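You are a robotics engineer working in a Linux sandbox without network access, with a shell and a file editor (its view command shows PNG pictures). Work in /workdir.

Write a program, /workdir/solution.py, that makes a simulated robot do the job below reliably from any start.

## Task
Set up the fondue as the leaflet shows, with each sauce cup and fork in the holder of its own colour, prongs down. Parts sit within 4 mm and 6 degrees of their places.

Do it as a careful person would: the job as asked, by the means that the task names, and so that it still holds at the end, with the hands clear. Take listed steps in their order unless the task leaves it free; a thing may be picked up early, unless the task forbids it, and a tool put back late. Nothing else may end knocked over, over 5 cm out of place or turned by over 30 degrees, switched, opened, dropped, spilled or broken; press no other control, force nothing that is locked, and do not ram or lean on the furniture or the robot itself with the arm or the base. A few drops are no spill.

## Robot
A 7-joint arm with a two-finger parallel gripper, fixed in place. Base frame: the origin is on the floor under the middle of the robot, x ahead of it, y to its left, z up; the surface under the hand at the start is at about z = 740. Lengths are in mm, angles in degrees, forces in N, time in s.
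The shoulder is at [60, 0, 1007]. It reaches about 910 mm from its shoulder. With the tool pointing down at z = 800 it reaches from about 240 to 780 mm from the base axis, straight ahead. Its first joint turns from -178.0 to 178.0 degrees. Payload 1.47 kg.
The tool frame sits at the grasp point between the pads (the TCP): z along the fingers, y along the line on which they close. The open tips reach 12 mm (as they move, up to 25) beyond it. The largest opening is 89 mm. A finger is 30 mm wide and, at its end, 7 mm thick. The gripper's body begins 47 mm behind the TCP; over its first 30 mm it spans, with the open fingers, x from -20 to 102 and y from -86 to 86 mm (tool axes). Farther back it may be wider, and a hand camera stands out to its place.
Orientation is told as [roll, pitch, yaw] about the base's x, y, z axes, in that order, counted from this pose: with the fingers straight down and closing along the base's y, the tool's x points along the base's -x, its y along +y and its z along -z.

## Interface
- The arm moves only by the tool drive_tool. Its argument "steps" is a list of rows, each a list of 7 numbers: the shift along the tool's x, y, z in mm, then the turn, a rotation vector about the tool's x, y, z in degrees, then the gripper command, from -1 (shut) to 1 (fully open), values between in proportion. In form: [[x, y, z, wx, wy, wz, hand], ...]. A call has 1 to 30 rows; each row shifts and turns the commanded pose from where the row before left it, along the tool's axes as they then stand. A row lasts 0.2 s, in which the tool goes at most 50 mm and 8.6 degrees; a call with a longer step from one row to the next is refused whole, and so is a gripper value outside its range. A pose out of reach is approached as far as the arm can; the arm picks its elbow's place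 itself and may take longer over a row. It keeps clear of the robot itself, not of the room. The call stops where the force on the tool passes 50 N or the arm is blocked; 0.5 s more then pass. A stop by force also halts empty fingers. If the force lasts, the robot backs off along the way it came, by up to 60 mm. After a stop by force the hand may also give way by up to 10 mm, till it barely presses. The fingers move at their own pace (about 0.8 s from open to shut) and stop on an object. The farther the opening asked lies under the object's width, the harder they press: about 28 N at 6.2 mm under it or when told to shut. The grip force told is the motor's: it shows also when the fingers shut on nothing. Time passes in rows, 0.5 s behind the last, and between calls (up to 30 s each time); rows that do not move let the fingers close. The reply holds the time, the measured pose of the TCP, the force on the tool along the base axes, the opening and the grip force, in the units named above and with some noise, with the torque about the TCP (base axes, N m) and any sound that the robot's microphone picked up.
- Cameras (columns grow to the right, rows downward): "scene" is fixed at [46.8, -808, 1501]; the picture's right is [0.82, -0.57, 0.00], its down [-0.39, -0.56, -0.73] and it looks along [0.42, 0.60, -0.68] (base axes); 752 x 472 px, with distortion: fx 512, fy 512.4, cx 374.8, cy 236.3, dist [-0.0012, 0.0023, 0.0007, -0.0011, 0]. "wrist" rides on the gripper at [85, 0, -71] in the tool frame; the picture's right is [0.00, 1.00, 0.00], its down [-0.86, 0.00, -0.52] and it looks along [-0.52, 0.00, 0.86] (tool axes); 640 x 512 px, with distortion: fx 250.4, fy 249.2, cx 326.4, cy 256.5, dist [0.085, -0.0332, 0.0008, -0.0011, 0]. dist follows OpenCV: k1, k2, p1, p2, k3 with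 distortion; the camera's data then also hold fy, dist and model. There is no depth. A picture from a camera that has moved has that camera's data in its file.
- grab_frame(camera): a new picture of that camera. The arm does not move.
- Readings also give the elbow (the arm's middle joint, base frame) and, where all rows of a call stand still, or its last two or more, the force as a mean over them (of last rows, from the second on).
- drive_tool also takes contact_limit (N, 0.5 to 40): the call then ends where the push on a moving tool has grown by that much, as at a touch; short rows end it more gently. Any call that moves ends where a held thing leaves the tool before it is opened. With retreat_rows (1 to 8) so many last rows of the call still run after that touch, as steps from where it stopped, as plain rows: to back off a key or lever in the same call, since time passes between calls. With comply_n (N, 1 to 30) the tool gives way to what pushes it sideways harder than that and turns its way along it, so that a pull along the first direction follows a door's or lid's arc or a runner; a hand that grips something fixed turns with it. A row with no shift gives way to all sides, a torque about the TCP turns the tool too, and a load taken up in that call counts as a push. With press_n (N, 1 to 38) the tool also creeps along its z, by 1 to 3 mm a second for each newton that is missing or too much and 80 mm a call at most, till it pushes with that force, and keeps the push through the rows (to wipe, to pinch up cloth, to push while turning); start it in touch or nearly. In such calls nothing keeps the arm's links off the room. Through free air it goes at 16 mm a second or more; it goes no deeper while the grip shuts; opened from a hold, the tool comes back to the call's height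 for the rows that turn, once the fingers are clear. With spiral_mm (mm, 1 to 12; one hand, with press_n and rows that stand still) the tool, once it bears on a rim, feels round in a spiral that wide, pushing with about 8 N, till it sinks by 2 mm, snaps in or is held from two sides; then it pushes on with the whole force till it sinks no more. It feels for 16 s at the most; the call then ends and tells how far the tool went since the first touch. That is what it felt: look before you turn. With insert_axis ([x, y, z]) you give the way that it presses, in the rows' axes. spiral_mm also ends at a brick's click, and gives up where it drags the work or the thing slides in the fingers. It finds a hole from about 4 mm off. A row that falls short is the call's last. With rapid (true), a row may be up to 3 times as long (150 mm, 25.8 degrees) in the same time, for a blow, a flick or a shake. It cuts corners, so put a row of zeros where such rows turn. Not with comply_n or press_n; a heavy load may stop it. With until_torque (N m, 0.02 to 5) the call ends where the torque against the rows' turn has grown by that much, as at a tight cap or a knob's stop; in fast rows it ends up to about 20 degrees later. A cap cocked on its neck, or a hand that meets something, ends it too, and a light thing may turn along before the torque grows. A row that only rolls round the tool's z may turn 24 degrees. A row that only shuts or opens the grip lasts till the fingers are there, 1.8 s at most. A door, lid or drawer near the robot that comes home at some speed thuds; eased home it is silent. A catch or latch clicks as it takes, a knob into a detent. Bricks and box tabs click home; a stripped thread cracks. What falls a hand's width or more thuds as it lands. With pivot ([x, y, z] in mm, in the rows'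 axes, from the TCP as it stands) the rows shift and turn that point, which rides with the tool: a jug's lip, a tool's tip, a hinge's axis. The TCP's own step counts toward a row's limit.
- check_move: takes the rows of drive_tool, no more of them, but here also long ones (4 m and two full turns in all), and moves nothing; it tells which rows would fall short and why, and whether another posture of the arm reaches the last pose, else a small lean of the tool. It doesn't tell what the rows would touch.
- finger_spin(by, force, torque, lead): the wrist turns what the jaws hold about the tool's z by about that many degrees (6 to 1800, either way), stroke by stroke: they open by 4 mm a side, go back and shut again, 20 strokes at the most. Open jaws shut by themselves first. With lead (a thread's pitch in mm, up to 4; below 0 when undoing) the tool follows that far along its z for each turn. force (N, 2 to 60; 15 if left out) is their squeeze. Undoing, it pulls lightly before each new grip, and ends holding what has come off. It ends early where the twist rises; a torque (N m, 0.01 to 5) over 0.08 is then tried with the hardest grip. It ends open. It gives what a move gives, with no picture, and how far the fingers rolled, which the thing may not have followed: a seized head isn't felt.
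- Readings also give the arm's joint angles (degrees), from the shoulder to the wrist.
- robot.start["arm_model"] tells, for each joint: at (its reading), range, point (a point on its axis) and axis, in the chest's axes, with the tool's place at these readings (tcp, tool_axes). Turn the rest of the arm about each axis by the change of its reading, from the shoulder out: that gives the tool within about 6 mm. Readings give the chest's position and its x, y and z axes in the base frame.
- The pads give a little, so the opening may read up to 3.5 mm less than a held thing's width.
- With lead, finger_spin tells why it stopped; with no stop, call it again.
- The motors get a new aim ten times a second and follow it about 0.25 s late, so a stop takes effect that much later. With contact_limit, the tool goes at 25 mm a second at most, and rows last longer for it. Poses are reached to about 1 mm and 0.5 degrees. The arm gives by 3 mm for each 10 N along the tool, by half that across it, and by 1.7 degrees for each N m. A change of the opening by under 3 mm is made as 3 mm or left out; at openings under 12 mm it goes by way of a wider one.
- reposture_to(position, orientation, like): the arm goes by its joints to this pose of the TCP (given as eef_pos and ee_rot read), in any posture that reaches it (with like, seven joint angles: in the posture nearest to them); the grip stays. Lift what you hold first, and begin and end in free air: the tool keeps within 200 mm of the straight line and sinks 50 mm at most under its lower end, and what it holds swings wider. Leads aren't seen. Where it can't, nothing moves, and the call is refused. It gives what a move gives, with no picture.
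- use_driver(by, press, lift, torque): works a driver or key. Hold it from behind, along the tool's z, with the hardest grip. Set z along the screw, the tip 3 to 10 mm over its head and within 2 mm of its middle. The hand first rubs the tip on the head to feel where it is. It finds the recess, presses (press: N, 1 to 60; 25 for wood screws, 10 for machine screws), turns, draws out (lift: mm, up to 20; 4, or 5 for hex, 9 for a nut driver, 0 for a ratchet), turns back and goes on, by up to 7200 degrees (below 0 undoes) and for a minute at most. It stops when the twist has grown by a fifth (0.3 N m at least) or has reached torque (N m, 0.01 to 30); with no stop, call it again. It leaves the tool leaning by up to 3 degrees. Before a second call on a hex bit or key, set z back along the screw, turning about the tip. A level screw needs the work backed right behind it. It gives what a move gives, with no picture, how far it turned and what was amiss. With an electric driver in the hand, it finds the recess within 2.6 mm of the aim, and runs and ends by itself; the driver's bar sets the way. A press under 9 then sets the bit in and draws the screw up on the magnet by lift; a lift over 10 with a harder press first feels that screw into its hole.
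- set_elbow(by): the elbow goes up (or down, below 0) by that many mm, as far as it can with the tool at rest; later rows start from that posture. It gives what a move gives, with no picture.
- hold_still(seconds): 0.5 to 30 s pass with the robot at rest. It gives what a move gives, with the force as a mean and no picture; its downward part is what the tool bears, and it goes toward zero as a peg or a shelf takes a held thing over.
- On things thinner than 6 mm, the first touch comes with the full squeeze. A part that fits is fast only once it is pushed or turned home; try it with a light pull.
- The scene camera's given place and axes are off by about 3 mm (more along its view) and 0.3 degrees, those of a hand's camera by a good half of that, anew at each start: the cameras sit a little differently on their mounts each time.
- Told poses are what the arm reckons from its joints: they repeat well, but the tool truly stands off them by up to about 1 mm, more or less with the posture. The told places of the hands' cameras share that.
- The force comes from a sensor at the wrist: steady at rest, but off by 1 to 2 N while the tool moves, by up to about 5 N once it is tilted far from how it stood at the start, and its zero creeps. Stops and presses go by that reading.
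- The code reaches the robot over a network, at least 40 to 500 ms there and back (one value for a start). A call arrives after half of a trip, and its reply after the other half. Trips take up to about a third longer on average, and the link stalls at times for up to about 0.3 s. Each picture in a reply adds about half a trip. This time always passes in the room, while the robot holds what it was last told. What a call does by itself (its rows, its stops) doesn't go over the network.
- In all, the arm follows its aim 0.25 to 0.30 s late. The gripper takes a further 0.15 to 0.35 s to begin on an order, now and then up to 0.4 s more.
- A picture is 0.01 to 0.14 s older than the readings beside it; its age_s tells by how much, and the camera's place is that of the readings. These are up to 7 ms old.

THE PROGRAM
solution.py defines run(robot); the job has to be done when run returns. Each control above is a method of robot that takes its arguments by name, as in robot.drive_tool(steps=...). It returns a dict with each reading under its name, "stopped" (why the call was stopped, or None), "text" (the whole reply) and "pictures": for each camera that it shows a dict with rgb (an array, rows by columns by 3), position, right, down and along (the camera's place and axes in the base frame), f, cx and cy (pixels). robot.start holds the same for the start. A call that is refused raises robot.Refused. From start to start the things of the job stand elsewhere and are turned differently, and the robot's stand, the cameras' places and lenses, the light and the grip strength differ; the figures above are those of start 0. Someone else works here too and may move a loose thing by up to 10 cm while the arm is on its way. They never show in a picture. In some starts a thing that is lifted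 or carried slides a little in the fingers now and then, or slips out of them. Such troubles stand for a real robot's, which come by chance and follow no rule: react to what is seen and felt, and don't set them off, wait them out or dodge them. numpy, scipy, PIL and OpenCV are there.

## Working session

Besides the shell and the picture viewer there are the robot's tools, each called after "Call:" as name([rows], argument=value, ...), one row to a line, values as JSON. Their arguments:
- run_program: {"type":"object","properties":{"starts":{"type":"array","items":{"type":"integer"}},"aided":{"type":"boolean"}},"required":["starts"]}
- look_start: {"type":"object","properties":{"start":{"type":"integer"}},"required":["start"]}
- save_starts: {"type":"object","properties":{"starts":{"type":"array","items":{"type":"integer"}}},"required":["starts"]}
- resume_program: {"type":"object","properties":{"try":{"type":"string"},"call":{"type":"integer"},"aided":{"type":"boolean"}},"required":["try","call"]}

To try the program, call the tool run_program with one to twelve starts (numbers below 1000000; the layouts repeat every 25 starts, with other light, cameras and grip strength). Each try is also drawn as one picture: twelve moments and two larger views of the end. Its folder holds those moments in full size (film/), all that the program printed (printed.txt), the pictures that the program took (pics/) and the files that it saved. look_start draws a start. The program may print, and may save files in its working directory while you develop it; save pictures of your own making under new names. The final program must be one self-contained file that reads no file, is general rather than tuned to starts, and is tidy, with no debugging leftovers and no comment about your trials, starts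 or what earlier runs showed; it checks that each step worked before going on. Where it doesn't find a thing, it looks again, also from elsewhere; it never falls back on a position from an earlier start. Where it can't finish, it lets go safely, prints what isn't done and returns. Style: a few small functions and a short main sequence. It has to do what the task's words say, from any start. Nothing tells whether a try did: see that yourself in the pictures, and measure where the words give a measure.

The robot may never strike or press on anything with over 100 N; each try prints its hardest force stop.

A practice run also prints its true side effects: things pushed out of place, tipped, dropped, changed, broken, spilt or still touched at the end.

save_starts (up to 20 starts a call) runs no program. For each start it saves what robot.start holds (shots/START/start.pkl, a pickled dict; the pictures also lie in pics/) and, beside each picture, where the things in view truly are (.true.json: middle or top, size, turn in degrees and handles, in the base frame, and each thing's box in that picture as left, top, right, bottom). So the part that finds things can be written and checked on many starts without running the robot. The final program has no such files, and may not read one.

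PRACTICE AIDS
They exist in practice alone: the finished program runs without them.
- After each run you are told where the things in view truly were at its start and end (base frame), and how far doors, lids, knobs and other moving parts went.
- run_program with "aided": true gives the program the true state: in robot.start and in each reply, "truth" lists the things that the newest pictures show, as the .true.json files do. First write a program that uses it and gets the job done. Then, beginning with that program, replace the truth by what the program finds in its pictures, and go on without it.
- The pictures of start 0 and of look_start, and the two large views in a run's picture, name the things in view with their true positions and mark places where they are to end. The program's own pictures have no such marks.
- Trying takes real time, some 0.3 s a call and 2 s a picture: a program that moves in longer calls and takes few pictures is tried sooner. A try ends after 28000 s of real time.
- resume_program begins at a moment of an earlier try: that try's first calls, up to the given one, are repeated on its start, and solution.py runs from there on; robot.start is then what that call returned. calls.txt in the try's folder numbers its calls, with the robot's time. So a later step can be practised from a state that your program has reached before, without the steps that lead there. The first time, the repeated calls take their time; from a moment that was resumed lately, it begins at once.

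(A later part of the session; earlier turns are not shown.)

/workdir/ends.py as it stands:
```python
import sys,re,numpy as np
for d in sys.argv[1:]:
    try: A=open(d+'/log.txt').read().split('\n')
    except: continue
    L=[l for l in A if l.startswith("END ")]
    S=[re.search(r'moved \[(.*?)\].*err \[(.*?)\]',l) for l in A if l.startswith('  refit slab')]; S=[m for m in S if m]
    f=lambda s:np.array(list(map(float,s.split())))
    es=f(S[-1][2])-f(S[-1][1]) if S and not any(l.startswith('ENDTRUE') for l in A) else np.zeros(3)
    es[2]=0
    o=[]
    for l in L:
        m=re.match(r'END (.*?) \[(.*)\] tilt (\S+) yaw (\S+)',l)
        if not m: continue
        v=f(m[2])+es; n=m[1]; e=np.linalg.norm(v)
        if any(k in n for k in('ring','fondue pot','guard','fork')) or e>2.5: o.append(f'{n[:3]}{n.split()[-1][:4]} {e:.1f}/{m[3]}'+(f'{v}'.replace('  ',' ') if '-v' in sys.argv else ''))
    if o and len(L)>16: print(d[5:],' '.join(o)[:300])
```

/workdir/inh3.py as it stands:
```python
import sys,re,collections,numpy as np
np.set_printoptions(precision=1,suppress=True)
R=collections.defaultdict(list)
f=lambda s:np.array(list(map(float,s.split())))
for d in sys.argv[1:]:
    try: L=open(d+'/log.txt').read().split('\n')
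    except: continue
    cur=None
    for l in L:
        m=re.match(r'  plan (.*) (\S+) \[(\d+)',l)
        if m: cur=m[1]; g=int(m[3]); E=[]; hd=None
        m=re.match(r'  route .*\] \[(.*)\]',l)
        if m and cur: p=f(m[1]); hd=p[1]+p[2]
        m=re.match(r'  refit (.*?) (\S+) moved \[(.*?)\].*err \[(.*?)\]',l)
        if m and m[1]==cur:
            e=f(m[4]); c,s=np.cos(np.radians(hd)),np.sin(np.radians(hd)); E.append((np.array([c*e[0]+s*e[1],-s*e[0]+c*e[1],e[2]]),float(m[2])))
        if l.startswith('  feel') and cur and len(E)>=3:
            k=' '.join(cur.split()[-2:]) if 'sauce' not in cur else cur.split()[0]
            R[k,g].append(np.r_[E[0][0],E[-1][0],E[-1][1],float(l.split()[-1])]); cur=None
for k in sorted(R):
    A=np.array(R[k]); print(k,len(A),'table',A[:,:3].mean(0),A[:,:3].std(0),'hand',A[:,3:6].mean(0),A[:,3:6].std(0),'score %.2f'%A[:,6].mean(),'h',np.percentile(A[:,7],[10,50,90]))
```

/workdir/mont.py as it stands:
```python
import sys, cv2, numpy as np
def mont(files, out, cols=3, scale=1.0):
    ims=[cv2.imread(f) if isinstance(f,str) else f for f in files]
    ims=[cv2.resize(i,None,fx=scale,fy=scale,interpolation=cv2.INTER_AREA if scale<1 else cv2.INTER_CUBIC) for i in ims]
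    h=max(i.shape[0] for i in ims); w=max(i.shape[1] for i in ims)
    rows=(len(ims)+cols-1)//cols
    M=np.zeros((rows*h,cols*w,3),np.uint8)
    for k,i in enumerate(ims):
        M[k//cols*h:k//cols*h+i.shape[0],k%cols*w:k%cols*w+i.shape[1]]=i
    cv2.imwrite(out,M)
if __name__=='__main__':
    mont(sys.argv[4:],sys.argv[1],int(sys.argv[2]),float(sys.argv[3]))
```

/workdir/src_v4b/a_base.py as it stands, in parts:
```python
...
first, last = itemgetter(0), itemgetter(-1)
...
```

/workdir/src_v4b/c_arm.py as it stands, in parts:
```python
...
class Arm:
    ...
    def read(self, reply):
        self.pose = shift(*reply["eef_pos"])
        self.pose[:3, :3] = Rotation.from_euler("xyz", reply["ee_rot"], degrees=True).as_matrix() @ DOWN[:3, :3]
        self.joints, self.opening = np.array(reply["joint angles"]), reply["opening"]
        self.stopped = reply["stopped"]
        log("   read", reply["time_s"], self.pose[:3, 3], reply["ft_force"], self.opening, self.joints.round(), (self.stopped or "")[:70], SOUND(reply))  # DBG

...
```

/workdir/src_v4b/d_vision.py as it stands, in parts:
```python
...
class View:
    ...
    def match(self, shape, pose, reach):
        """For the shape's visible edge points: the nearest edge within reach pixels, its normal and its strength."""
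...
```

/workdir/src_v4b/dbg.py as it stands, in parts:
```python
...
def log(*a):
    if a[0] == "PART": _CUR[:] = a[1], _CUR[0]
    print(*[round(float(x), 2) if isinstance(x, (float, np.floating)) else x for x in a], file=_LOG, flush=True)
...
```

Call:
run_program(starts=[531,532,529,510,511,512,513,514,515,516], aided=true)

```text
start 531: the program ran to its end; ended at 870 s after 503 calls; force stops 0; side effects: none; picture: runs/057_start531/film.png
truly, at the start (base frame, mm): soapstone fondue slab middle [500.0, -96.0, 784.0], turned -93.0 degrees; burner cup middle [614.0, 120.0, 749.0], turned -89.0 degrees; fuel tin middle [736.0, 140.0, 756.0], turned 105.0 degrees; burner crown middle [532.0, 110.0, 748.0], turned -79.0 degrees; iron leg middle [640.0, -318.0, 798.0], turned -89.0 degrees; iron leg middle [641.0, -368.0, 798.0], turned -89.0 degrees; iron leg middle [642.0, -418.0, 798.0], turned -89.0 degrees; pot ring middle [397.0, 361.0, 748.0], turned 51.0 degrees; fondue pot middle [390.0, 160.0, 777.0], turned -1.0 degrees; splash guard middle [727.0, 321.0, 756.0], turned -124.0 degrees; green sauce cup middle [342.0, -472.0, 758.0], turned -163.0 degrees; red sauce cup middle [330.0, -388.0, 758.0], turned -105.0 degrees; blue sauce cup middle [483.0, -596.0, 758.0], turned -120.0 degrees; yellow sauce cup middle [367.0, -643.0, 758.0], turned -83.0 degrees; blue fondue fork middle [429.0, -430.0, 762.0], turned 14.0 degrees; yellow fondue fork middle [470.0, -420.0, 762.0], turned 14.0 degrees
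truly, at the end (base frame, mm): soapstone fondue slab middle [500.0, -96.0, 784.0], turned -93.0 degrees; burner cup middle [500.0, -96.0, 767.0], turned -97.0 degrees; burner crown middle [500.0, -97.0, 789.0], turned -114.0 degrees; iron leg middle [564.0, -99.0, 810.0], turned -15.0 degrees; iron leg middle [464.0, -151.0, 810.0], turned -71.0 degrees; iron leg middle [469.0, -38.0, 811.0], turned -20.0 degrees; pot ring middle [495.0, -87.0, 858.0], turned 28.0 degrees; fondue pot middle [499.0, -96.0, 897.0], turned -93.0 degrees; splash guard middle [499.0, -95.0, 945.0], turned -159.0 degrees; green sauce cup middle [575.0, -178.0, 776.0], turned -94.0 degrees; red sauce cup middle [425.0, -15.0, 776.0], turned -59.0 degrees; blue sauce cup middle [581.0, -21.0, 776.0], turned -82.0 degrees; yellow sauce cup middle [417.0, -171.0, 776.0], turned -40.0 degrees; blue fondue fork middle [623.0, -69.0, 868.0], turned -82.0 degrees; yellow fondue fork middle [472.0, -220.0, 868.0], turned 72.0 degrees; red fondue fork middle [484.0, 30.0, 868.0], turned -47.0 degrees
The fondue is set up.

start 532: the program ran to its end; ended at 946 s after 444 calls; force stops 0; side effects: none; picture: runs/057_start532/film.png
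truly, at the start (base frame, mm): soapstone fondue slab middle [484.0, -137.0, 784.0], turned -95.0 degrees; burner cup middle [569.0, 196.0, 749.0], turned 97.0 degrees; fuel tin middle [561.0, 68.0, 756.0], turned -24.0 degrees; burner crown middle [677.0, 231.0, 748.0], turned 75.0 degrees; iron leg middle [677.0, -350.0, 798.0], turned -99.0 degrees; iron leg middle [669.0, -399.0, 798.0], turned -99.0 degrees; iron leg middle [661.0, -448.0, 798.0], turned -99.0 degrees; pot ring middle [380.0, 349.0, 748.0], turned 127.0 degrees; fondue pot middle [395.0, 119.0, 777.0], turned -9.0 degrees; splash guard middle [682.0, 364.0, 756.0], turned -103.0 degrees; green sauce cup middle [367.0, -345.0, 758.0], turned -74.0 degrees; red sauce cup middle [357.0, -425.0, 758.0], turned -92.0 degrees; blue sauce cup middle [351.0, -514.0, 758.0], turned -179.0 degrees; yellow sauce cup middle [374.0, -655.0, 758.0], turned 88.0 degrees; blue fondue fork middle [435.0, -465.0, 762.0], turned 0.0 degrees; yellow fondue fork middle [477.0, -465.0, 762.0], turned 0.0 degrees
truly, at the end (base frame, mm): soapstone fondue slab middle [484.0, -137.0, 784.0], turned -95.0 degrees; burner cup middle [485.0, -136.0, 767.0], turned 73.0 degrees; burner crown middle [484.0, -136.0, 789.0], turned 41.0 degrees; iron leg middle [447.0, -190.0, 810.0], turned -88.0 degrees; iron leg middle [548.0, -141.0, 811.0], turned -42.0 degrees; iron leg middle [456.0, -78.0, 810.0], turned -71.0 degrees; pot ring middle [479.0, -145.0, 858.0], turned 145.0 degrees; fondue pot middle [484.0, -136.0, 897.0], turned -95.0 degrees; splash guard middle [484.0, -136.0, 945.0], turned -154.0 degrees; green sauce cup middle [556.0, -221.0, 776.0], turned -21.0 degrees; red sauce cup middle [412.0, -52.0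, 776.0], turned 25.0 degrees; blue sauce cup middle [570.0, -65.0, 776.0], turned -158.0 degrees; yellow sauce cup middle [400.0, -208.0, 776.0], turned 111.0 degrees; blue fondue fork middle [608.0, -114.0, 868.0], turned -81.0 degrees; yellow fondue fork middle [451.0, -258.0, 868.0], turned 71.0 degrees; red fondue fork middle [473.0, -10.0, 868.0], turned -50.0 degrees
The fondue is set up.

start 529: the program ran to its end; ended at 845 s after 486 calls; force stops 0; side effects: none; picture: runs/057_start529/film.png
truly, at the start (base frame, mm): soapstone fondue slab middle [370.0, 379.0, 784.0], turned -46.0 degrees; burner cup middle [300.0, 660.0, 749.0], turned -41.0 degrees; fuel tin middle [33.0, 576.0, 756.0], turned -90.0 degrees; burner crown middle [413.0, 726.0, 748.0], turned 145.0 degrees; iron leg middle [662.0, 347.0, 798.0], turned -52.0 degrees; iron leg middle [692.0, 307.0, 798.0], turned -52.0 degrees; iron leg middle [723.0, 268.0, 798.0], turned -52.0 degrees; pot ring middle [-52.0, 675.0, 748.0], turned 27.0 degrees; fondue pot middle [134.0, 498.0, 777.0], turned 45.0 degrees; splash guard middle [143.0, 716.0, 756.0], turned 130.0 degrees; green sauce cup middle [415.0, 147.0, 758.0], turned -39.0 degrees; red sauce cup middle [465.0, 62.0, 758.0], turned -46.0 degrees; blue sauce cup middle [735.0, 42.0, 758.0], turned 19.0 degrees; yellow sauce cup middle [541.0, 12.0, 758.0], turned -3.0 degrees; blue fondue fork middle [557.0, 133.0, 762.0], turned 34.0 degrees; yellow fondue fork middle [592.0, 157.0, 762.0], turned 34.0 degrees
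truly, at the end (base frame, mm): soapstone fondue slab middle [370.0, 379.0, 784.0], turned -46.0 degrees; burner cup middle [369.0, 380.0, 767.0], turned -68.0 degrees; burner crown middle [369.0, 379.0, 789.0], turned 139.0 degrees; iron leg middle [307.0, 397.0, 811.0], turned 39.0 degrees; iron leg middle [386.0, 316.0, 811.0], turned -34.0 degrees; iron leg middle [417.0, 425.0, 810.0], turned -2.0 degrees; pot ring middle [360.0, 383.0, 858.0], turned 74.0 degrees; fondue pot middle [371.0, 379.0, 897.0], turned 134.0 degrees; splash guard middle [371.0, 379.0, 945.0], turned 102.0 degrees; green sauce cup middle [481.0, 378.0, 776.0], turned 2.0 degrees; red sauce cup middle [259.0, 382.0, 776.0], turned 29.0 degrees; blue sauce cup middle [372.0, 491.0, 776.0], turned 45.0 degrees; yellow sauce cup middle [368.0, 269.0, 776.0], turned 37.0 degrees; blue fondue fork middle [435.0, 487.0, 868.0], turned -18.0 degrees; yellow fondue fork middle [440.0, 275.0, 868.0], turned 104.0 degrees; red fondue fork middle [271.0, 453.0, 868.0], turned 13.0 degrees
The fondue is set up.

start 510: the program ran to its end; ended at 926 s after 493 calls; force stops 0; side effects: none; picture: runs/057_start510/film.png
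truly, at the start (base frame, mm): soapstone fondue slab middle [462.0, -122.0, 784.0], turned -90.0 degrees; burner cup middle [672.0, 168.0, 749.0], turned -8.0 degrees; fuel tin middle [659.0, 35.0, 756.0], turned -114.0 degrees; burner crown middle [570.0, 188.0, 748.0], turned 163.0 degrees; iron leg middle [633.0, -369.0, 798.0], turned -69.0 degrees; iron leg middle [651.0, -416.0, 798.0], turned -69.0 degrees; iron leg middle [669.0, -462.0, 798.0], turned -69.0 degrees; pot ring middle [409.0, 310.0, 748.0], turned 69.0 degrees; fondue pot middle [392.0, 116.0, 777.0], turned 3.0 degrees; splash guard middle [707.0, 306.0, 756.0], turned -141.0 degrees; green sauce cup middle [546.0, -615.0, 758.0], turned -121.0 degrees; red sauce cup middle [317.0, -470.0, 758.0], turned 82.0 degrees; blue sauce cup middle [346.0, -568.0, 758.0], turned -52.0 degrees; yellow sauce cup middle [340.0, -706.0, 758.0], turned -75.0 degrees; blue fondue fork middle [438.0, -449.0, 762.0], turned 3.0 degrees; yellow fondue fork middle [480.0, -447.0, 762.0], turned 3.0 degrees
truly, at the end (base frame, mm): soapstone fondue slab middle [462.0, -123.0, 784.0], turned -90.0 degrees; burner cup middle [462.0, -122.0, 767.0], turned -19.0 degrees; burner crown middle [463.0, -124.0, 789.0], turned 125.0 degrees; iron leg middle [429.0, -66.0, 811.0], turned -32.0 degrees; pot ring middle [457.0, -113.0, 858.0], turned 30.0 degrees; fondue pot middle [461.0, -123.0, 897.0], turned -90.0 degrees; splash guard middle [461.0, -123.0, 945.0], turned 176.0 degrees; green sauce cup middle [540.0, -202.0, 776.0], turned -40.0 degrees; red sauce cup middle [385.0, -44.0, 776.0], turned 144.0 degrees; blue sauce cup middle [542.0, -44.0, 776.0], turned -9.0 degrees; yellow sauce cup middle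 [383.0, -200.0, 776.0], turned -38.0 degrees; blue fondue fork middle [585.0, -91.0, 868.0], turned -83.0 degrees; yellow fondue fork middle [440.0, -247.0, 868.0], turned 71.0 degrees; red fondue fork middle [441.0, 2.0, 868.0], turned -58.0 degrees; green fondue fork middle [584.0, -155.0, 868.0], turned 74.0 degrees
The fondue is set up.

start 511: the program ran to its end; ended at 1362 s after 727 calls; force stops 0; side effects: none; picture: runs/057_start511/film.png
truly, at the start (base frame, mm): soapstone fondue slab middle [444.0, 314.0, 784.0], turned -43.0 degrees; burner cup middle [382.0, 699.0, 749.0], turned 128.0 degrees; fuel tin middle [488.0, 558.0, 756.0], turned -71.0 degrees; burner crown middle [310.0, 570.0, 748.0], turned -38.0 degrees; iron leg middle [718.0, 257.0, 798.0], turned -25.0 degrees; iron leg middle [764.0, 236.0, 798.0], turned -25.0 degrees; iron leg middle [809.0, 215.0, 798.0], turned -25.0 degrees; pot ring middle [33.0, 607.0, 748.0], turned -79.0 degrees; fondue pot middle [191.0, 434.0, 777.0], turned 50.0 degrees; splash guard middle [199.0, 724.0, 756.0], turned 66.0 degrees; green sauce cup middle [483.0, 80.0, 758.0], turned -45.0 degrees; red sauce cup middle [508.0, -11.0, 758.0], turned -59.0 degrees; blue sauce cup middle [590.0, -48.0, 758.0], turned -12.0 degrees; yellow sauce cup middle [639.0, -138.0, 758.0], turned 16.0 degrees; blue fondue fork middle [639.0, 45.0, 762.0], turned 43.0 degrees; yellow fondue fork middle [670.0, 74.0, 762.0], turned 43.0 degrees
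truly, at the end (base frame, mm): soapstone fondue slab middle [444.0, 314.0, 784.0], turned -43.0 degrees; burner cup middle [445.0, 314.0, 767.0], turned 115.0 degrees; burner crown middle [445.0, 313.0, 789.0], turned -70.0 degrees; iron leg middle [380.0, 329.0, 811.0], turned 85.0 degrees; iron leg middle [489.0, 361.0, 810.0], turned -6.0 degrees; pot ring middle [451.0, 322.0, 858.0], turned -44.0 degrees; fondue pot middle [443.0, 313.0, 897.0], turned -44.0 degrees; splash guard middle [443.0, 313.0, 945.0], turned 16.0 degrees; green sauce cup middle [556.0, 317.0, 776.0], turned 1.0 degrees; red sauce cup middle [334.0, 311.0, 776.0], turned 18.0 degrees; blue sauce cup middle [442.0, 425.0, 776.0], turned 30.0 degrees; yellow sauce cup middle [447.0, 203.0, 776.0], turned 57.0 degrees; blue fondue fork middle [504.0, 425.0, 868.0], turned -32.0 degrees; yellow fondue fork middle [519.0, 213.0, 868.0], turned 124.0 degrees; red fondue fork middle [340.0, 384.0, 868.0], turned 0.0 degrees; green fondue fork middle [553.0, 381.0, 868.0], turned 101.0 degrees
iron leg: the iron leg is not in the fingers
iron leg: the iron leg does not go into its seat
The fondue is set up.

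start 512: the program ran to its end; ended at 1168 s after 691 calls; force stops 0; side effects: none; picture: runs/057_start512/film.png
truly, at the start (base frame, mm): soapstone fondue slab middle [511.0, -44.0, 784.0], turned -92.0 degrees; burner cup middle [614.0, 163.0, 749.0], turned -81.0 degrees; fuel tin middle [730.0, 272.0, 756.0], turned 57.0 degrees; burner crown middle [570.0, 332.0, 748.0], turned 92.0 degrees; iron leg middle [670.0, -304.0, 798.0], turned -96.0 degrees; iron leg middle [665.0, -354.0, 798.0], turned -96.0 degrees; iron leg middle [660.0, -404.0, 798.0], turned -96.0 degrees; pot ring middle [406.0, 425.0, 748.0], turned -45.0 degrees; fondue pot middle [416.0, 227.0, 777.0], turned 2.0 degrees; splash guard middle [669.0, 456.0, 756.0], turned 100.0 degrees; green sauce cup middle [356.0, -248.0, 758.0], turned -91.0 degrees; red sauce cup middle [348.0, -323.0, 758.0], turned -90.0 degrees; blue sauce cup middle [315.0, -401.0, 758.0], turned -33.0 degrees; yellow sauce cup middle [368.0, -569.0, 758.0], turned -172.0 degrees; blue fondue fork middle [439.0, -381.0, 762.0], turned 7.0 degrees; yellow fondue fork middle [480.0, -375.0, 762.0], turned 7.0 degrees
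truly, at the end (base frame, mm): soapstone fondue slab middle [511.0, -44.0, 784.0], turned -92.0 degrees; burner cup middle [511.0, -44.0, 767.0], turned -114.0 degrees; burner crown middle [512.0, -43.0, 789.0], turned 59.0 degrees; iron leg middle [481.0, 14.0, 810.0], turned -69.0 degrees; iron leg middle [477.0, -99.0, 810.0], turned -80.0 degrees; pot ring middle [522.0, -44.0, 857.0], turned -92.0 degrees; fondue pot middle [512.0, -44.0, 896.0], turned -93.0 degrees; splash guard middle [512.0, -44.0, 944.0], turned 60.0 degrees; green sauce cup middle [587.0, -125.0, 776.0], turned -48.0 degrees; red sauce cup middle [436.0, 37.0, 776.0], turned -31.0 degrees; blue sauce cup middle [593.0, 32.0, 776.0], turned 26.0 degrees; yellow sauce cup middle [430.0, -119.0, 776.0], turned -129.0 degrees; blue fondue fork middle [634.0, -16.0, 868.0], turned -55.0 degrees; yellow fondue fork middle [484.0, -167.0, 868.0], turned 57.0 degrees; red fondue fork middle [494.0, 80.0, 868.0], turned -46.0 degrees; green fondue fork middle [630.0, -80.0, 868.0], turned 76.0 degrees
blue fondue fork: the blue fondue fork is not in the fingers
The fondue is set up.

start 513: the program ran to its end; ended at 1061 s after 565 calls; force stops 0; side effects: none; picture: runs/057_start513/film.png
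truly, at the start (base frame, mm): soapstone fondue slab middle [480.0, -50.0, 784.0], turned -90.0 degrees; burner cup middle [692.0, 96.0, 749.0], turned -91.0 degrees; fuel tin middle [580.0, 158.0, 756.0], turned 82.0 degrees; burner crown middle [684.0, 215.0, 748.0], turned 75.0 degrees; iron leg middle [671.0, -310.0, 798.0], turned -105.0 degrees; iron leg middle [657.0, -359.0, 798.0], turned -105.0 degrees; iron leg middle [644.0, -407.0, 798.0], turned -105.0 degrees; pot ring middle [381.0, 411.0, 748.0], turned 152.0 degrees; fondue pot middle [400.0, 231.0, 777.0], turned -6.0 degrees; splash guard middle [574.0, 415.0, 756.0], turned -62.0 degrees; green sauce cup middle [344.0, -248.0, 758.0], turned -98.0 degrees; red sauce cup middle [342.0, -332.0, 758.0], turned -86.0 degrees; blue sauce cup middle [353.0, -415.0, 758.0], turned -74.0 degrees; yellow sauce cup middle [449.0, -581.0, 758.0], turned -139.0 degrees; blue fondue fork middle [444.0, -379.0, 762.0], turned -10.0 degrees; yellow fondue fork middle [486.0, -386.0, 762.0], turned -10.0 degrees
truly, at the end (base frame, mm): soapstone fondue slab middle [480.0, -50.0, 784.0], turned -90.0 degrees; burner cup middle [480.0, -50.0, 767.0], turned 144.0 degrees; burner crown middle [481.0, -50.0, 789.0], turned 65.0 degrees; iron leg middle [446.0, -104.0, 811.0], turned -87.0 degrees; pot ring middle [473.0, -56.0, 858.0], turned 150.0 degrees; fondue pot middle [478.0, -48.0, 897.0], turned -90.0 degrees; splash guard middle [478.0, -47.0, 945.0], turned -105.0 degrees; green sauce cup middle [559.0, -129.0, 776.0], turned -46.0 degrees; red sauce cup middle [401.0, 29.0, 776.0], turned -23.0 degrees; blue sauce cup middle [559.0, 29.0, 776.0], turned -56.0 degrees; yellow sauce cup middle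 [402.0, -129.0, 776.0], turned -81.0 degrees; blue fondue fork middle [602.0, -16.0, 868.0], turned -80.0 degrees; yellow fondue fork middle [459.0, -175.0, 868.0], turned 74.0 degrees; red fondue fork middle [459.0, 76.0, 868.0], turned -28.0 degrees; green fondue fork middle [602.0, -83.0, 868.0], turned 72.0 degrees
yellow sauce cup: the yellow sauce cup is not in the fingers
The fondue is set up.

start 514: the program ran to its end; ended at 1051 s after 522 calls; force stops 0; side effects: none; picture: runs/057_start514/film.png
truly, at the start (base frame, mm): soapstone fondue slab middle [486.0, -42.0, 784.0], turned -92.0 degrees; burner cup middle [675.0, 164.0, 749.0], turned -64.0 degrees; fuel tin middle [813.0, 219.0, 756.0], turned -164.0 degrees; burner crown middle [579.0, 214.0, 748.0], turned -18.0 degrees; iron leg middle [659.0, -250.0, 798.0], turned -78.0 degrees; iron leg middle [670.0, -299.0, 798.0], turned -78.0 degrees; iron leg middle [680.0, -348.0, 798.0], turned -78.0 degrees; pot ring middle [433.0, 395.0, 748.0], turned -103.0 degrees; fondue pot middle [383.0, 199.0, 777.0], turned -5.0 degrees; splash guard middle [633.0, 395.0, 756.0], turned -23.0 degrees; green sauce cup middle [342.0, -237.0, 758.0], turned -84.0 degrees; red sauce cup middle [366.0, -324.0, 758.0], turned -75.0 degrees; blue sauce cup middle [360.0, -415.0, 758.0], turned 171.0 degrees; yellow sauce cup middle [350.0, -605.0, 758.0], turned 129.0 degrees; blue fondue fork middle [456.0, -343.0, 762.0], turned -1.0 degrees; yellow fondue fork middle [498.0, -343.0, 762.0], turned -1.0 degrees
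truly, at the end (base frame, mm): soapstone fondue slab middle [486.0, -42.0, 784.0], turned -92.0 degrees; burner cup middle [486.0, -43.0, 767.0], turned -76.0 degrees; burner crown middle [487.0, -41.0, 789.0], turned -46.0 degrees; iron leg middle [451.0, -98.0, 811.0], turned -83.0 degrees; iron leg middle [551.0, -46.0, 811.0], turned -25.0 degrees; pot ring middle [496.0, -43.0, 858.0], turned -93.0 degrees; fondue pot middle [485.0, -44.0, 897.0], turned -93.0 degrees; splash guard middle [485.0, -44.0, 945.0], turned -53.0 degrees; green sauce cup middle [562.0, -123.0, 776.0], turned -29.0 degrees; red sauce cup middle [410.0, 39.0, 776.0], turned -32.0 degrees; blue sauce cup middle [567.0, 34.0, 776.0], turned -149.0 degrees; yellow sauce cup middle [405.0, -119.0, 776.0], turned 175.0 degrees; blue fondue fork middle [610.0, -15.0, 868.0], turned -76.0 degrees; yellow fondue fork middle [460.0, -166.0, 868.0], turned 71.0 degrees; red fondue fork middle [469.0, 83.0, 868.0], turned -51.0 degrees; green fondue fork middle [607.0, -76.0, 868.0], turned 76.0 degrees
The fondue is set up.

start 515: the program ran to its end; ended at 746 s after 401 calls; force stops 0; side effects: none; picture: runs/057_start515/film.png
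truly, at the start (base frame, mm): soapstone fondue slab middle [486.0, -92.0, 784.0], turned -90.0 degrees; burner cup middle [614.0, 124.0, 749.0], turned -91.0 degrees; fuel tin middle [680.0, 201.0, 756.0], turned 80.0 degrees; burner crown middle [533.0, 114.0, 748.0], turned -101.0 degrees; iron leg middle [633.0, -354.0, 798.0], turned -98.0 degrees; iron leg middle [626.0, -404.0, 798.0], turned -98.0 degrees; iron leg middle [618.0, -453.0, 798.0], turned -98.0 degrees; pot ring middle [356.0, 326.0, 748.0], turned -138.0 degrees; fondue pot middle [395.0, 136.0, 777.0], turned -1.0 degrees; splash guard middle [557.0, 326.0, 756.0], turned 86.0 degrees; green sauce cup middle [357.0, -295.0, 758.0], turned -77.0 degrees; red sauce cup middle [348.0, -420.0, 758.0], turned -45.0 degrees; blue sauce cup middle [463.0, -621.0, 758.0], turned -2.0 degrees; yellow sauce cup middle [356.0, -573.0, 758.0], turned -84.0 degrees; blue fondue fork middle [434.0, -415.0, 762.0], turned 0.0 degrees; yellow fondue fork middle [476.0, -415.0, 762.0], turned 0.0 degrees
truly, at the end (base frame, mm): soapstone fondue slab middle [486.0, -92.0, 784.0], turned -90.0 degrees; burner cup middle [486.0, -92.0, 767.0], turned -110.0 degrees; burner crown middle [486.0, -92.0, 789.0], turned -108.0 degrees; iron leg middle [454.0, -148.0, 811.0], turned -81.0 degrees; iron leg middle [454.0, -36.0, 810.0], turned -68.0 degrees; pot ring middle [497.0, -92.0, 857.0], turned -90.0 degrees; fondue pot middle [486.0, -91.0, 896.0], turned -86.0 degrees; splash guard middle [486.0, -91.0, 944.0], turned 43.0 degrees; green sauce cup middle [564.0, -170.0, 776.0], turned 3.0 degrees; red sauce cup middle [408.0, -14.0, 776.0], turned 10.0 degrees; blue sauce cup middle [564.0, -14.0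, 776.0], turned 39.0 degrees; yellow sauce cup middle [408.0, -170.0, 776.0], turned -58.0 degrees; blue fondue fork middle [608.0, -60.0, 868.0], turned -79.0 degrees; yellow fondue fork middle [462.0, -216.0, 868.0], turned 70.0 degrees; red fondue fork middle [465.0, 33.0, 868.0], turned -44.0 degrees; green fondue fork middle [607.0, -125.0, 868.0], turned 74.0 degrees
The fondue is set up.

start 516: the program ran to its end; ended at 854 s after 413 calls; force stops 0; side effects: none; picture: runs/057_start516/film.png
truly, at the start (base frame, mm): soapstone fondue slab middle [489.0, -68.0, 784.0], turned -89.0 degrees; burner cup middle [698.0, 271.0, 749.0], turned 180.0 degrees; fuel tin middle [675.0, 174.0, 756.0], turned -75.0 degrees; burner crown middle [599.0, 195.0, 748.0], turned -99.0 degrees; iron leg middle [671.0, -284.0, 798.0], turned -98.0 degrees; iron leg middle [664.0, -334.0, 798.0], turned -98.0 degrees; iron leg middle [657.0, -383.0, 798.0], turned -98.0 degrees; pot ring middle [416.0, 420.0, 748.0], turned 3.0 degrees; fondue pot middle [405.0, 182.0, 777.0], turned 2.0 degrees; splash guard middle [614.0, 419.0, 756.0], turned -24.0 degrees; green sauce cup middle [317.0, -289.0, 758.0], turned -13.0 degrees; red sauce cup middle [337.0, -413.0, 758.0], turned -61.0 degrees; blue sauce cup middle [491.0, -565.0, 758.0], turned -60.0 degrees; yellow sauce cup middle [347.0, -553.0, 758.0], turned 26.0 degrees; blue fondue fork middle [423.0, -349.0, 762.0], turned -1.0 degrees; yellow fondue fork middle [465.0, -350.0, 762.0], turned -1.0 degrees
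truly, at the end (base frame, mm): soapstone fondue slab middle [489.0, -68.0, 784.0], turned -89.0 degrees; burner cup middle [490.0, -68.0, 767.0], turned 167.0 degrees; burner crown middle [490.0, -68.0, 789.0], turned -135.0 degrees; iron leg middle [455.0, -13.0, 811.0], turned -15.0 degrees; iron leg middle [457.0, -125.0, 810.0], turned -85.0 degrees; pot ring middle [484.0, -59.0, 858.0], turned 31.0 degrees; fondue pot middle [489.0, -69.0, 897.0], turned -89.0 degrees; splash guard middle [489.0, -69.0, 945.0], turned -76.0 degrees; green sauce cup middle [570.0, -145.0, 776.0], turned 47.0 degrees; red sauce cup middle [408.0, 9.0, 776.0], turned -3.0 degrees; blue sauce cup middle [567.0, 12.0, 776.0], turned -22.0 degrees; yellow sauce cup middle [413.0, -148.0, 776.0], turned 70.0 degrees; blue fondue fork middle [611.0, -33.0, 868.0], turned -77.0 degrees; yellow fondue fork middle [470.0, -192.0, 868.0], turned 57.0 degrees; red fondue fork middle [464.0, 55.0, 868.0], turned -47.0 degrees; green fondue fork middle [611.0, -99.0, 868.0], turned 79.0 degrees
The fondue is set up.
```

```bash
cd /workdir && ./story.sh 057 330; echo; python3 ends.py runs/057*; grep -h "NOTE slid\|NOTE centre" runs/057*/log.txt | cut -c1-120; python3 inh3.py runs/057* | cut -c1-170; grep -h "  nearer" runs/057*/log.txt | awk '$2>1.2' | cut -c1-80 | head -20
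```

```text
== runs/057_start510

bur cup: p1[0] f2 f2 f3 f1 C2/5
fue tin: p0[0] S170(0.61 e0 t0/0) p0[0] f15 f16 f-0 C1/0.............
red fork: p5[1] f69 f69 f-1 C.
ins insp: C1/0 C1/0 C1/0 C0/0 C1/0 C1/0 C0/0 C C
== runs/057_start511
........
iro leg: p1[1] !iron leg is not in fingers
iro leg: S170(0.52 e1 t0/0) p1[1] f-12 f-12 f-12 f-11 f-12 f-12 f-11 f-12 f-11 f-11 f-12 f-11 f-11 f-11 f-11 f-12 f-13 ! does not go into its seat
iro leg: S170(0.69 e1 t0/0) p0[0] f0 C2/0...
spl guar: p1[1] f3 f3 f0 C2/0
blu fork: p4[0] f69 f69 f-1 C1/0
yel fork: p4[0] f-0 C4/4 doubt
yel fork: S170(0.40 e1 t4/4) p5[0] f-0 C1/0..
ins insp: C1/0 C1/0 C1/0 C1/0 C2/0 C1/0 C1/0 C C
== runs/057_start512

bur cup: p1[0] S170(0.68 e1 t0/0) p2[0] f-0 C0/0............
blu fork: p4[0] f73 f-0 !due fork is not in fingers
blu fork: S170(0.42 e1 t5/4) p5[0] f0 C1/1...
ins insp: C1/0 C1/0 C1/0 C1/0 C1/0 C5/3 doubt C1/0 C C
blu fork: S170(0.49 e2 t3/3) p5[0] f0 C2/0
ins insp: C0/0 C1/0 C1/0 C1/0 C1/0 C2/0 C1/0 C C
== runs/057_start513
...
yel cup: p1[0] !auce cup is not in fingers
yel cup: S170(0.62 e1 t0/0) p0[0] f-0 C0/0.
red cup: p0[0] f2 f4 f0 C1/0...
iro leg: p1[1] f20 f0 C0/0......
gre fork: p4[1] f69 f-0 C
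ins insp: C1/0 C1/0 C1/0 C1/0 C3/0 C2/0 C1/0 C C
== runs/057_start514
...
yel cup: p0[0] f3 f4 f4 f5 f1 C2/0
blu cup: p0[0] S170(0.75 e0 t0/0) p0[0] f2 f4 f-0 C0/0
red cup: p0[0] f3 f6 f1 C0/0
gre cup: p0[0] f2 f4 f1 C0/0......
blu fork: p4[0] f1 C4/2...
ins insp: C2/0 C0/0 C1/0 C1/0 C2/0 C5/3 doubt C1/0 C C
blu fork: S170(0.56 e0 t3/3) p5[0] f0 C2/1
ins insp: C1/0 C0/0 C0/0 C0/0 C2/0 C2/1 C1/0 C C
== runs/057_start515
.................
ins insp: C0/0 C1/0 C1/0 C1/0 C1/0 C1/0 C2/0 C C
== runs/057_start516
.....
red cup: p0[0] S170(0.61 e1 t0/0) p0[0] f3 f3 f0 C1/0...........
ins insp: C1/0 C1/0 C1/0 C1/0 C1/0 C1/0 C0/0 C C
== runs/057_start529
...............
red fork: p4[0] f70 f0 C.
ins insp: C1/0 C1/0 C0/0 C1/0 C1/0 C0/1 C1/0 C C
== runs/057_start531

bur cup: p1[0] f2 f3 f1 C0/0................
ins insp: C0/0 C1/0 C1/0 C1/0 C1/0 C1/0 C1/0 C C
== runs/057_start532
.....
red cup: p0[0] f2 f4 f5 f5 f0 C1/0...........
ins insp: C1/0 C1/0 C1/0 C0/0 C0/0 C0/0 C1/0 C C
057_start510 potring 1.0/0 fonpot 1.0/0 splguar 1.0/0 blufork 1.1/0 yelfork 0.5/0
057_start511 potring 0.6/0 fonpot 1.4/0 splguar 1.4/0 blufork 0.5/0 yelfork 0.4/0
057_start512 potring 0.9/0 fonpot 1.4/0 splguar 1.2/0 blufork 0.9/0 yelfork 1.2/0
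057_start513 iroleg 2.8/3 potring 3.6/0 fonpot 2.8/0 splguar 3.6/0 blufork 1.4/0 yelfork 1.3/0 redfork 2.1/0
057_start514 potring 0.8/0 fonpot 2.2/0 splguar 2.3/0 blufork 2.1/1 yelfork 0.7/0
057_start515 potring 0.9/0 fonpot 1.4/0 splguar 1.2/0 blufork 0.8/0 yelfork 2.2/0
057_start516 potring 0.5/0 fonpot 1.0/0 splguar 1.0/0 blufork 1.0/0 yelfork 0.6/0
057_start529 potring 1.1/0 fonpot 1.0/0 splguar 1.0/0 blufork 0.6/1 yelfork 0.8/0
057_start531 potring 0.4/0 fonpot 1.0/0 splguar 1.4/0 blufork 0.1/0 yelfork 1.1/0
057_start532 potring 1.2/0 fonpot 1.0/0 splguar 1.0/0 blufork 0.7/0 yelfork 1.1/0
NOTE slid green sauce cup 7.0 err [-0.8  1.2  0.7] tilt 0.1/0
NOTE slid iron leg 30.0 err [ -0.9   0.4 -29.9] tilt 0.1/0
NOTE slid iron leg 26.0 err [  0.6   0.3 -55.9] tilt 0.3/1
NOTE slid red sauce cup 7.0 err [-0.9 -0.6  0.5] tilt 0.2/1
('blue', 0) 7 table [-0.4 -0.2  0.7] [0.3 0.5 0.2] hand [-0.1  0.1  0.6] [0.7 0.6 0.4] score 0.26 h [-0.3  0.6  1.9]
('blue', 1) 3 table [0.3 0.2 0.2] [0.8 0.5 0.5] hand [0.5 0.2 0.3] [0.2 0.6 0.5] score 0.20 h [0.1 0.2 1.2]
('burner crown', 0) 9 table [-0.2  0.1  0.7] [0.5 0.9 0.1] hand [-0.4 -0.1  0.4] [0.4 0.5 0.4] score 0.36 h [0.1 0.4 1. ]
('burner crown', 2) 1 table [ 1.1 -0.4  0.8] [0. 0. 0.] hand [-0.   0.1  2.8] [0. 0. 0.] score 0.39 h [1.1 1.1 1.1]
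('burner cup', 0) 7 table [-0.   0.  -0.2] [0.4 0.8 0.2] hand [ 0.3 -0.2 -0.3] [0.4 0.3 0.4] score 0.23 h [-0.3  1.2  1.7]
('burner cup', 1) 3 table [-0.1 -0.8 -0.2] [0.5 1.1 0.2] hand [-0.  -0.6 -0.4] [0.3 0.2 0.7] score 0.20 h [-0.4 -0.   0. ]
('fondue fork', 0) 22 table [-0.   0.1  0.3] [0.9 0.5 0.3] hand [1.1 0.  0. ] [0.5 0.4 0.8] score 0.26 h [-0.3  0.5  1. ]
('fondue fork', 1) 2 table [-0.4  0.1  0.7] [0.6 0.1 0.2] hand [ 0.4  0.3 -0.6] [0.1 0.1 0.1] score 0.24 h [-0.3 -0.2 -0.2]
('fondue pot', 0) 10 table [-0.1 -0.3  0.2] [0.4 0.5 0.2] hand [-0.1 -0.  -0.1] [0.7 0.3 0.2] score 0.24 h [-0.9 -0.4  0.2]
('fuel tin', 0) 8 table [-0.1 -0.2  0.3] [0.4 0.7 0.2] hand [-0.1  0.1  0.5] [0.3 0.5 0.5] score 0.33 h [-1.   0.   4.6]
('fuel tin', 1) 1 table [-0.1 -0.5  0.1] [0. 0. 0.] hand [ 0.5 -0.5 -0.1] [0. 0. 0.] score 0.32 h [-0.1 -0.1 -0.1]
('fuel tin', 2) 1 table [-0.1 -0.1 -0.1] [0. 0. 0.] hand [-0.4 -0.   0.4] [0. 0. 0.] score 0.39 h [0. 0. 0.]
('green', 0) 9 table [-0.1 -0.1  0.5] [0.5 0.4 0.3] hand [-0.1 -0.1  0.6] [0.4 0.7 0.5] score 0.25 h [-0.2  0.6  1.7]
('green', 1) 1 table [-0.6  0.2  0.8] [0. 0. 0.] hand [-0.8  0.9  3.1] [0. 0. 0.] score 0.19 h [0.3 0.3 0.3]
('iron leg', 0) 11 table [-0.3 -0.1  0.5] [0.6 0.7 0.2] hand [-0.  -0.2  0.3] [0.7 0.4 0.9] score 0.23 h [-0.8  0.1  1. ]
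('iron leg', 1) 20 table [ 0.3 -0.1  0.6] [0.5 0.7 0.1] hand [ 0.  -0.1 -2.5] [ 0.7  0.4 12.3] score 0.18 h [-0.8  0.1  0.9]
('pot ring', 0) 10 table [-0.  -0.  -0.1] [0.4 0.6 0.3] hand [-0.1 -0.1  0. ] [0.4 0.3 0.4] score 0.18 h [-0.6 -0.1  0.6]
('red', 0) 10 table [-0.2 -0.   0.5] [0.3 0.5 0.2] hand [ 0.  -0.1  0.7] [0.3 0.4 0.4] score 0.31 h [-0.1  1.7  2.7]
('splash guard', 0) 4 table [-0.3  0.2  0.1] [0.5 0.7 0.2] hand [-0.1 -0.  -0.1] [0.5 0.4 0.1] score 0.23 h [-0.3 -0.1  0.4]
('splash guard', 1) 6 table [ 0.3 -0.2  0.1] [0.5 0.9 0.3] hand [ 0.3 -0.4  0.3] [0.5 0.5 0.4] score 0.31 h [-0.1  0.3  1.8]
('yellow', 0) 7 table [ 0.1 -0.3  0.7] [0.5 0.6 0.1] hand [-0.1 -0.1  0.7] [0.5 0.6 0.3] score 0.26 h [-0.2  0.6  1.5]
('yellow', 1) 3 table [0.1 0.2 0.7] [0.2 0.3 0.1] hand [-0.5  0.3  1.2] [0.5 0.2 0.6] score 0.19 h [0.1 0.4 0.7]
  nearer 2.0 err [ 0.  -1.3  0.5] tilt 2.5/0
  nearer 2.48 err [-0.2 -1.2 -0.1] tilt 3.3/0
  nearer 2.32 err [-1.5 -0.5 -0.7] tilt 1.3/0
  nearer 2.29 err [-0.5 -0.6 -0.4] tilt 1.6/2
  nearer 1.82 err [-0.1 -0.9 -0. ] tilt 1.8/0
```

```bash
cd /workdir && awk '/^PART iron leg/{n++} n>=2 && n<=4' runs/057_start511/log.txt | grep -v "   off\|predict\|route\|ahead" | cut -c1-170 | awk 'NR<62 || /TROUBLE|spot|PART|refit iron/' | head -100
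```

```text
PART iron leg
   read 335.6 [650.9 243.8 994.8] [0.0, -0.2, 0.3] 30.1 [16. 18.  7. 96. -4. 46.  4.]  
  look 49
  plan iron leg 0.98 [1]
   read 337.5 [650.6 244.1 995.1] [0.0, -0.1, 0.1] 33.9 [16. 18.  7. 96. -4. 46.  4.]  
   read 340.3 [765.1 236.3 901.1] [0.3, -0.4, 0.8] 33.9 [21. 46. -2. 66. -9. 50. 28.]  
  look 50
  refit iron leg 0.35 moved [-1.3  0.1  0.5] [ 0.  0. -0.] err [0.1 1.4 1. ] tilt 0.0/0
   read 341.7 [763.5 237.3 900.6] [0.3, -0.4, 0.4] 33.9 [21. 46. -1. 67. -9. 49. 28.]  
   read 345.0 [763.7 237.4 838.2] [0.3, -0.1, 1.1] 33.6 [ 22.  50.  -2.  70. -10.  41.  30.]  
   read 346.6 [763.8 237.3 838.6] [0.5, -0.5, 1.2] 11.9 [ 22.  50.  -2.  70. -10.  42.  30.]  
   read 348.1 [763.6 237.5 884.8] [0.4, -0.1, -0.3] 7.3 [21. 47. -2. 68. -9. 47. 28.]  
TROUBLE the iron leg is not in the fingers
PART iron leg
   read 349.5 [763.9 237.5 885.5] [0.6, 0.0, 0.6] 29.7 [21. 47. -2. 68. -9. 47. 28.]  
   read 351.0 [763.5 238.1 947.9] [0.2, -0.3, 0.8] 29.7 [22. 44. -1. 63. -9. 55. 27.]  
   read 356.8 [399.6 306.3 983.9] [0.3, 0.3, 0.4] 29.7 [ 11.  -8.  24. 124.  20.  59. -80.]  
  look 51
   read 361.0 [420.4 297.8 980.9] [0.2, -0.1, 0.6] 29.7 [  2. -16.  36. 134.  12.  42.  -5.]  
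  look 52
   read 362.4 [420.4 297.8 980.8] [0.3, 0.0, 0.5] 29.7 [  2. -16.  36. 134.  12.  42.  -5.]  
  elbow [  2. -16.  36. 134.  12.  42.  -5.]
   read 366.2 [420.3 274.1 984.6] [0.2, -0.1, 0.9] 29.7 [-21. -14.  61. 123.  -3.  60.  75.]  
  look 53
  refit slab 0.23 moved [0.3 0.4 0. ] [0. 0. 0.] err [-0.   1.4  0. ] tilt 0.0/0
   read 369.6 [420.3 274.  984.5] [0.2, 0.2, 0.7] 88.9 [-21. -14.  61. 123.  -3.  60.  75.]  
   read 370.9 [420.2 274.1 984.3] [0.5, -0.3, 0.9] 88.9 [ -7. -10.  48. 123.  -9.  60.  80.]  
  elbow [ -7. -10.  48. 123.  -9.  60.  80.]
   read 377.0 [ 693.5  235.7 1044.9] [0.4, 0.1, 0.2] 88.9 [ -2.  47.  41.  45. -16.  87. -61.]  
  look 54
   read 378.7 [ 693.5  235.6 1045. ] [0.5, 0.3, 0.2] 88.9 [ -2.  47.  41.  45. -16.  87. -61.]  
  elbow [ -2.  47.  41.  45. -16.  87. -61.]
   read 382.5 [ 734.7  227.7 1041.6] [0.2, -0.1, 0.8] 88.9 [  5.  38.  24.  60. -18.  67.   9.]  
  look 55
   read 386.7 [ 704.3  199.6 1044.9] [0.4, -0.4, 0.7] 88.9 [ 20.  45.   6.  41. -19.  91.  76.]  
  look 56
  spot iron leg 3 170 [0.52, 0.46, 0.52, 0.17, 0.19, 0.45, 0.19] err [-0.1  0.7  0.5] tilt 0.0/0
   read 393.7 [650.6 243.2 995.8] [0.4, -0.3, 0.3] 88.9 [  0.  19.  26.  96. -13.  47.  10.]  
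  look 57
  plan iron leg 1.03 [1]
   read 396.2 [650.6 243.4 995.9] [0.1, -0.1, 0.3] 33.6 [  0.  19.  26.  96. -13.  47.  10.]  
   read 399.4 [764.4 237.9 900.4] [0.2, -0.4, 1.2] 33.6 [ 18.  51.   8.  58. -24.  59.  55.]  
  look 58
  refit iron leg 0.41 moved [-0.5  0.1  0.3] [0. 0. 0.] err [-0.6  0.8  0.8] tilt 0.0/0
   read 400.8 [764.2 237.6 900.2] [0.2, 0.1, 1.1] 33.6 [ 18.  51.   8.  58. -24.  59.  55.]  
   read 404.1 [763.9 238.  838.6] [0.4, -0.4, 1.0] 33.6 [ 18.  54.   7.  63. -25.  51.  58.]  
   read 405.7 [763.7 237.9 839.4] [0.5, -0.2, 1.1] 11.9 [ 18.  54.   7.  63. -25.  51.  58.]  
   read 407.2 [763.9 238.2 885.5] [0.2, -0.4, -0.5] 11.9 [ 18.  51.   7.  60. -24.  57.  56.]  
  look 59
NOTE slid iron leg 30.0 err [ -0.9   0.4 -29.9] tilt 0.1/0
  refit iron leg 0.19 moved [ 0.6  0.6 -0.5] [ 0.1 -0.1  0. ] err [ -0.4   0.9 -30.4] tilt 0.2/0
   read 414.6 [381.  331.8 925.3] [0.7, 0.0, -1.1] 11.9 [ 18. -11.  28. 142.  11.  28.  -8.]  
   read 415.6 [381.3 331.3 925.4] [0.8, -0.3, -0.8] 11.9 [ 18. -11.  28. 142.  11.  28.  -8.]  
  look 60
NOTE slid iron leg 26.0 err [  0.6   0.3 -55.9] tilt 0.3/1
  refit iron leg 0.04 moved [-0.2  0.4 -0.2] [ 0.1  0.1 -0. ] err [  0.4   0.6 -56.1] tilt 0.3/1
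  refit slab 0.18 moved [-0.2 -0.6  0.6] [ 0.  0. -0.] err [-0.2  0.8  0.6] tilt 0.0/0
   read 417.4 [381.  330.3 924.9] [0.5, -0.4, -0.9] 11.9 [ 18. -11.  28. 142.  11.  28.  -8.]  
   read 420.2 [381.  329.6 896.4] [0.5, 0.1, -0.6] 11.9 [ 18.  -8.  29. 145.  10.  22.  -8.]  
  feel iron leg 0 False -11.84
   read 421.9 [381.  330.4 951.2] [0.5, 0.1, -0.9] 11.9 [ 19. -14.  27. 140.  12.  33. -10.]  
  refit iron leg 0.03 moved [ 1.2  1.7 -3.3] [ 0.2 -0.1 -0. ] err [  1.4   1.5 -58.6] tilt 0.4/0
  refit iron leg 0.06 moved [-1.9 -1.4  4. ] [-0.1  0.2 -0. ] err [ -1.2  -1.2 -51.5] tilt 0.5/0
  refit iron leg 0.06 moved [-2.3 -1.9  5. ] [-0.1  0.2  0. ] err [ -1.6  -1.4 -50.2] tilt 0.2/0
  refit iron leg 0.04 moved [ 0.1  0.9 -1.2] [ 0.1  0.1 -0. ] err [  0.8   1.5 -56.5] tilt 0.3/0
  refit iron leg 0.05 moved [-0.6 -0.   1.4] [ 0.1  0.  -0. ] err [ -0.1   0.9 -54.6] tilt 0.3/0
  refit iron leg 0.06 moved [-0.7  0.3  0.9] [0.1 0.1 0. ] err [  0.5   0.1 -54.8] tilt 0.1/0
  refit iron leg 0.03 moved [ 0.5  1.9 -2.2] [ 0.4  0.1 -0. ] err [  1.1   2.1 -57.3] tilt 0.6/0
  refit iron leg 0.02 moved [ 0.2  0.6 -0.7] [ 0.1 -0.   0. ] err [  0.3   1.7 -56.4] tilt 0.5/0
TROUBLE the iron leg does not go into its seat
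PART iron leg
  spot iron leg 3 170 [0.42, 0.69, 0.32, 0.14, 0.23, 0.61, 0.41] err [-1.2  0.9  0.5] tilt 0.0/0
  spot fondue pot 1 130 [0.4] err [-0.2  0.9  0. ] tilt 0.0/0
  refit iron leg 0.45 moved [0.2 0.3 0.1] [ 0.  0. -0.] err [-1.   1.1  0.6] tilt 0.0/0
  refit iron leg 0.33 moved [-1.   0.1  0.1] [-0.1  0.1 -0. ] err [-0.7  0.9  0.2] tilt 0.2/0
  refit iron leg 0.16 moved [-0.2  0.2  0. ] [ 0.1  0.1 -0. ] err [-0.2  0.5  0.1] tilt 0.2/0
  refit iron leg 0.28 moved [ 1.  -0.2 -0. ] [ 0.3 -0.5  0.1] err [0.3 1.5 1. ] tilt 0.7/0
```

```bash
cd /workdir && cat > creep.py <<'EOF'
import sys,re,numpy as np
for d in sys.argv[1:]:
    try: L=open(d+'/log.txt').read().split('\n')
    except: continue
    T={}; cur=None; now=0; last={}
    for l in L:
        if l.startswith('  stand'):
            now=float(l.split()[1])
            for m in re.finditer(r"\('(\w+)', (\S+), (\S+), (\d+)\)",l):
                last[m[1]]=(now,float(m[2]),float(m[3]),int(m[4]))
                if m[1] in T: T[m[1]].append(last[m[1]])
        m=re.match(r'  plan (\w+) fondue fork',l)
        if m: T.pop(m[1][:3],None) if False else None; k=m[1][:3]; T[k+'_old']=T.pop(k,[])
        m=re.match(r'  confirm (\w+) fondue fork \[(.*?)\] (\S+)',l)
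        if m and m[1][:3] not in T and m[1][:3] in last: T[m[1][:3]]=[last[m[1][:3]]]
    for k,v in T.items():
        if len(v)>2:
            a=np.array(v); mv=np.hypot(a[:,1]-a[0,1],a[:,2]-a[0,2])
            if mv.max()>1.5:
                ch=[0]+[i for i in range(1,len(a)) if (a[i,1:]!=a[i-1,1:]).any()]
                print(d[5:],k,' '.join(f'{a[i,0]-a[0,0]:.0f}s:{mv[i]:.0f}/{a[i,3]:.0f}' for i in ch),'till %.0f'%(a[-1,0]-a[0,0]))
EOF
python3 creep.py runs/05[167]* | cut -c1-200
```

```text
051_start462 blu_old 0s:0/1 36s:8/3 till 236
051_start464 yel 0s:0/1 48s:0/0 107s:8/5 till 113
051_start467 yel_old 0s:0/2 99s:4/3 till 173
056_start502 yel 0s:0/1 43s:2/1 49s:1/0 57s:1/0 64s:2/0 121s:1/0 till 135
056_start504 blu 0s:0/1 44s:2/0 59s:1/0 67s:1/0 till 177
056_start506 blu 0s:0/1 44s:1/1 90s:3/0 till 220
056_start508 yel 0s:0/1 41s:2/0 126s:2/0 till 285
057_start510 blu 0s:0/1 47s:2/0 90s:1/0 till 230
057_start512 blu_old 0s:0/1 40s:5/3 till 350
057_start531 blu 0s:0/1 43s:3/1 67s:1/0 74s:3/0 82s:2/0 till 295
057_start532 yel 0s:0/1 49s:2/0 till 126
```

```bash
cd /workdir && cat pics.py; cat dv.py; python3 pics.py 057_start511 2 1.0 59 60
```

```text
import sys,glob
from mont import mont
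# pics.py RUNDIR cols scale look numbers...
fs=sorted(glob.glob(f'runs/{sys.argv[1]}/pics/*_wrist.png'),key=lambda f:int(f.split('/')[-1].split('_')[0]))
mont([fs[int(n)] for n in sys.argv[4:]],'v/a.png',int(sys.argv[2]),float(sys.argv[3]))
from dev import *
def run_views(d):
    """look number -> picture file"""
    fs=sorted(glob.glob(f'runs/{d}/pics/*_wrist.png'))
    return fs
def fits(d):
    out=[]
    with open(f'runs/{d}/fits.pkl','rb') as f:
        while True:
            try: out.append(pickle.load(f))
            except EOFError: return out
def view_of(d,n,opening):
    F=[f for f in fits(d) if f[0]<=n][-1]
    o=optics_for(d); o.error,o.balance=F[3],F[4]
    return View(load(run_views(d)[n]),o,opening)
def bright(im,g=1.3): return np.clip(255*(im/255*g)**0.8,0,255).astype(np.uint8)
RUNS1=['014_start200','014_start201']+[f'020_start20{i}' for i in range(2,8)]
def in_hand(d,name):
    F=fits(d); return [f for f,g in zip(F,F[1:]) if name in f[1] and g[1]=='slab' and g[0]==f[0]]
```

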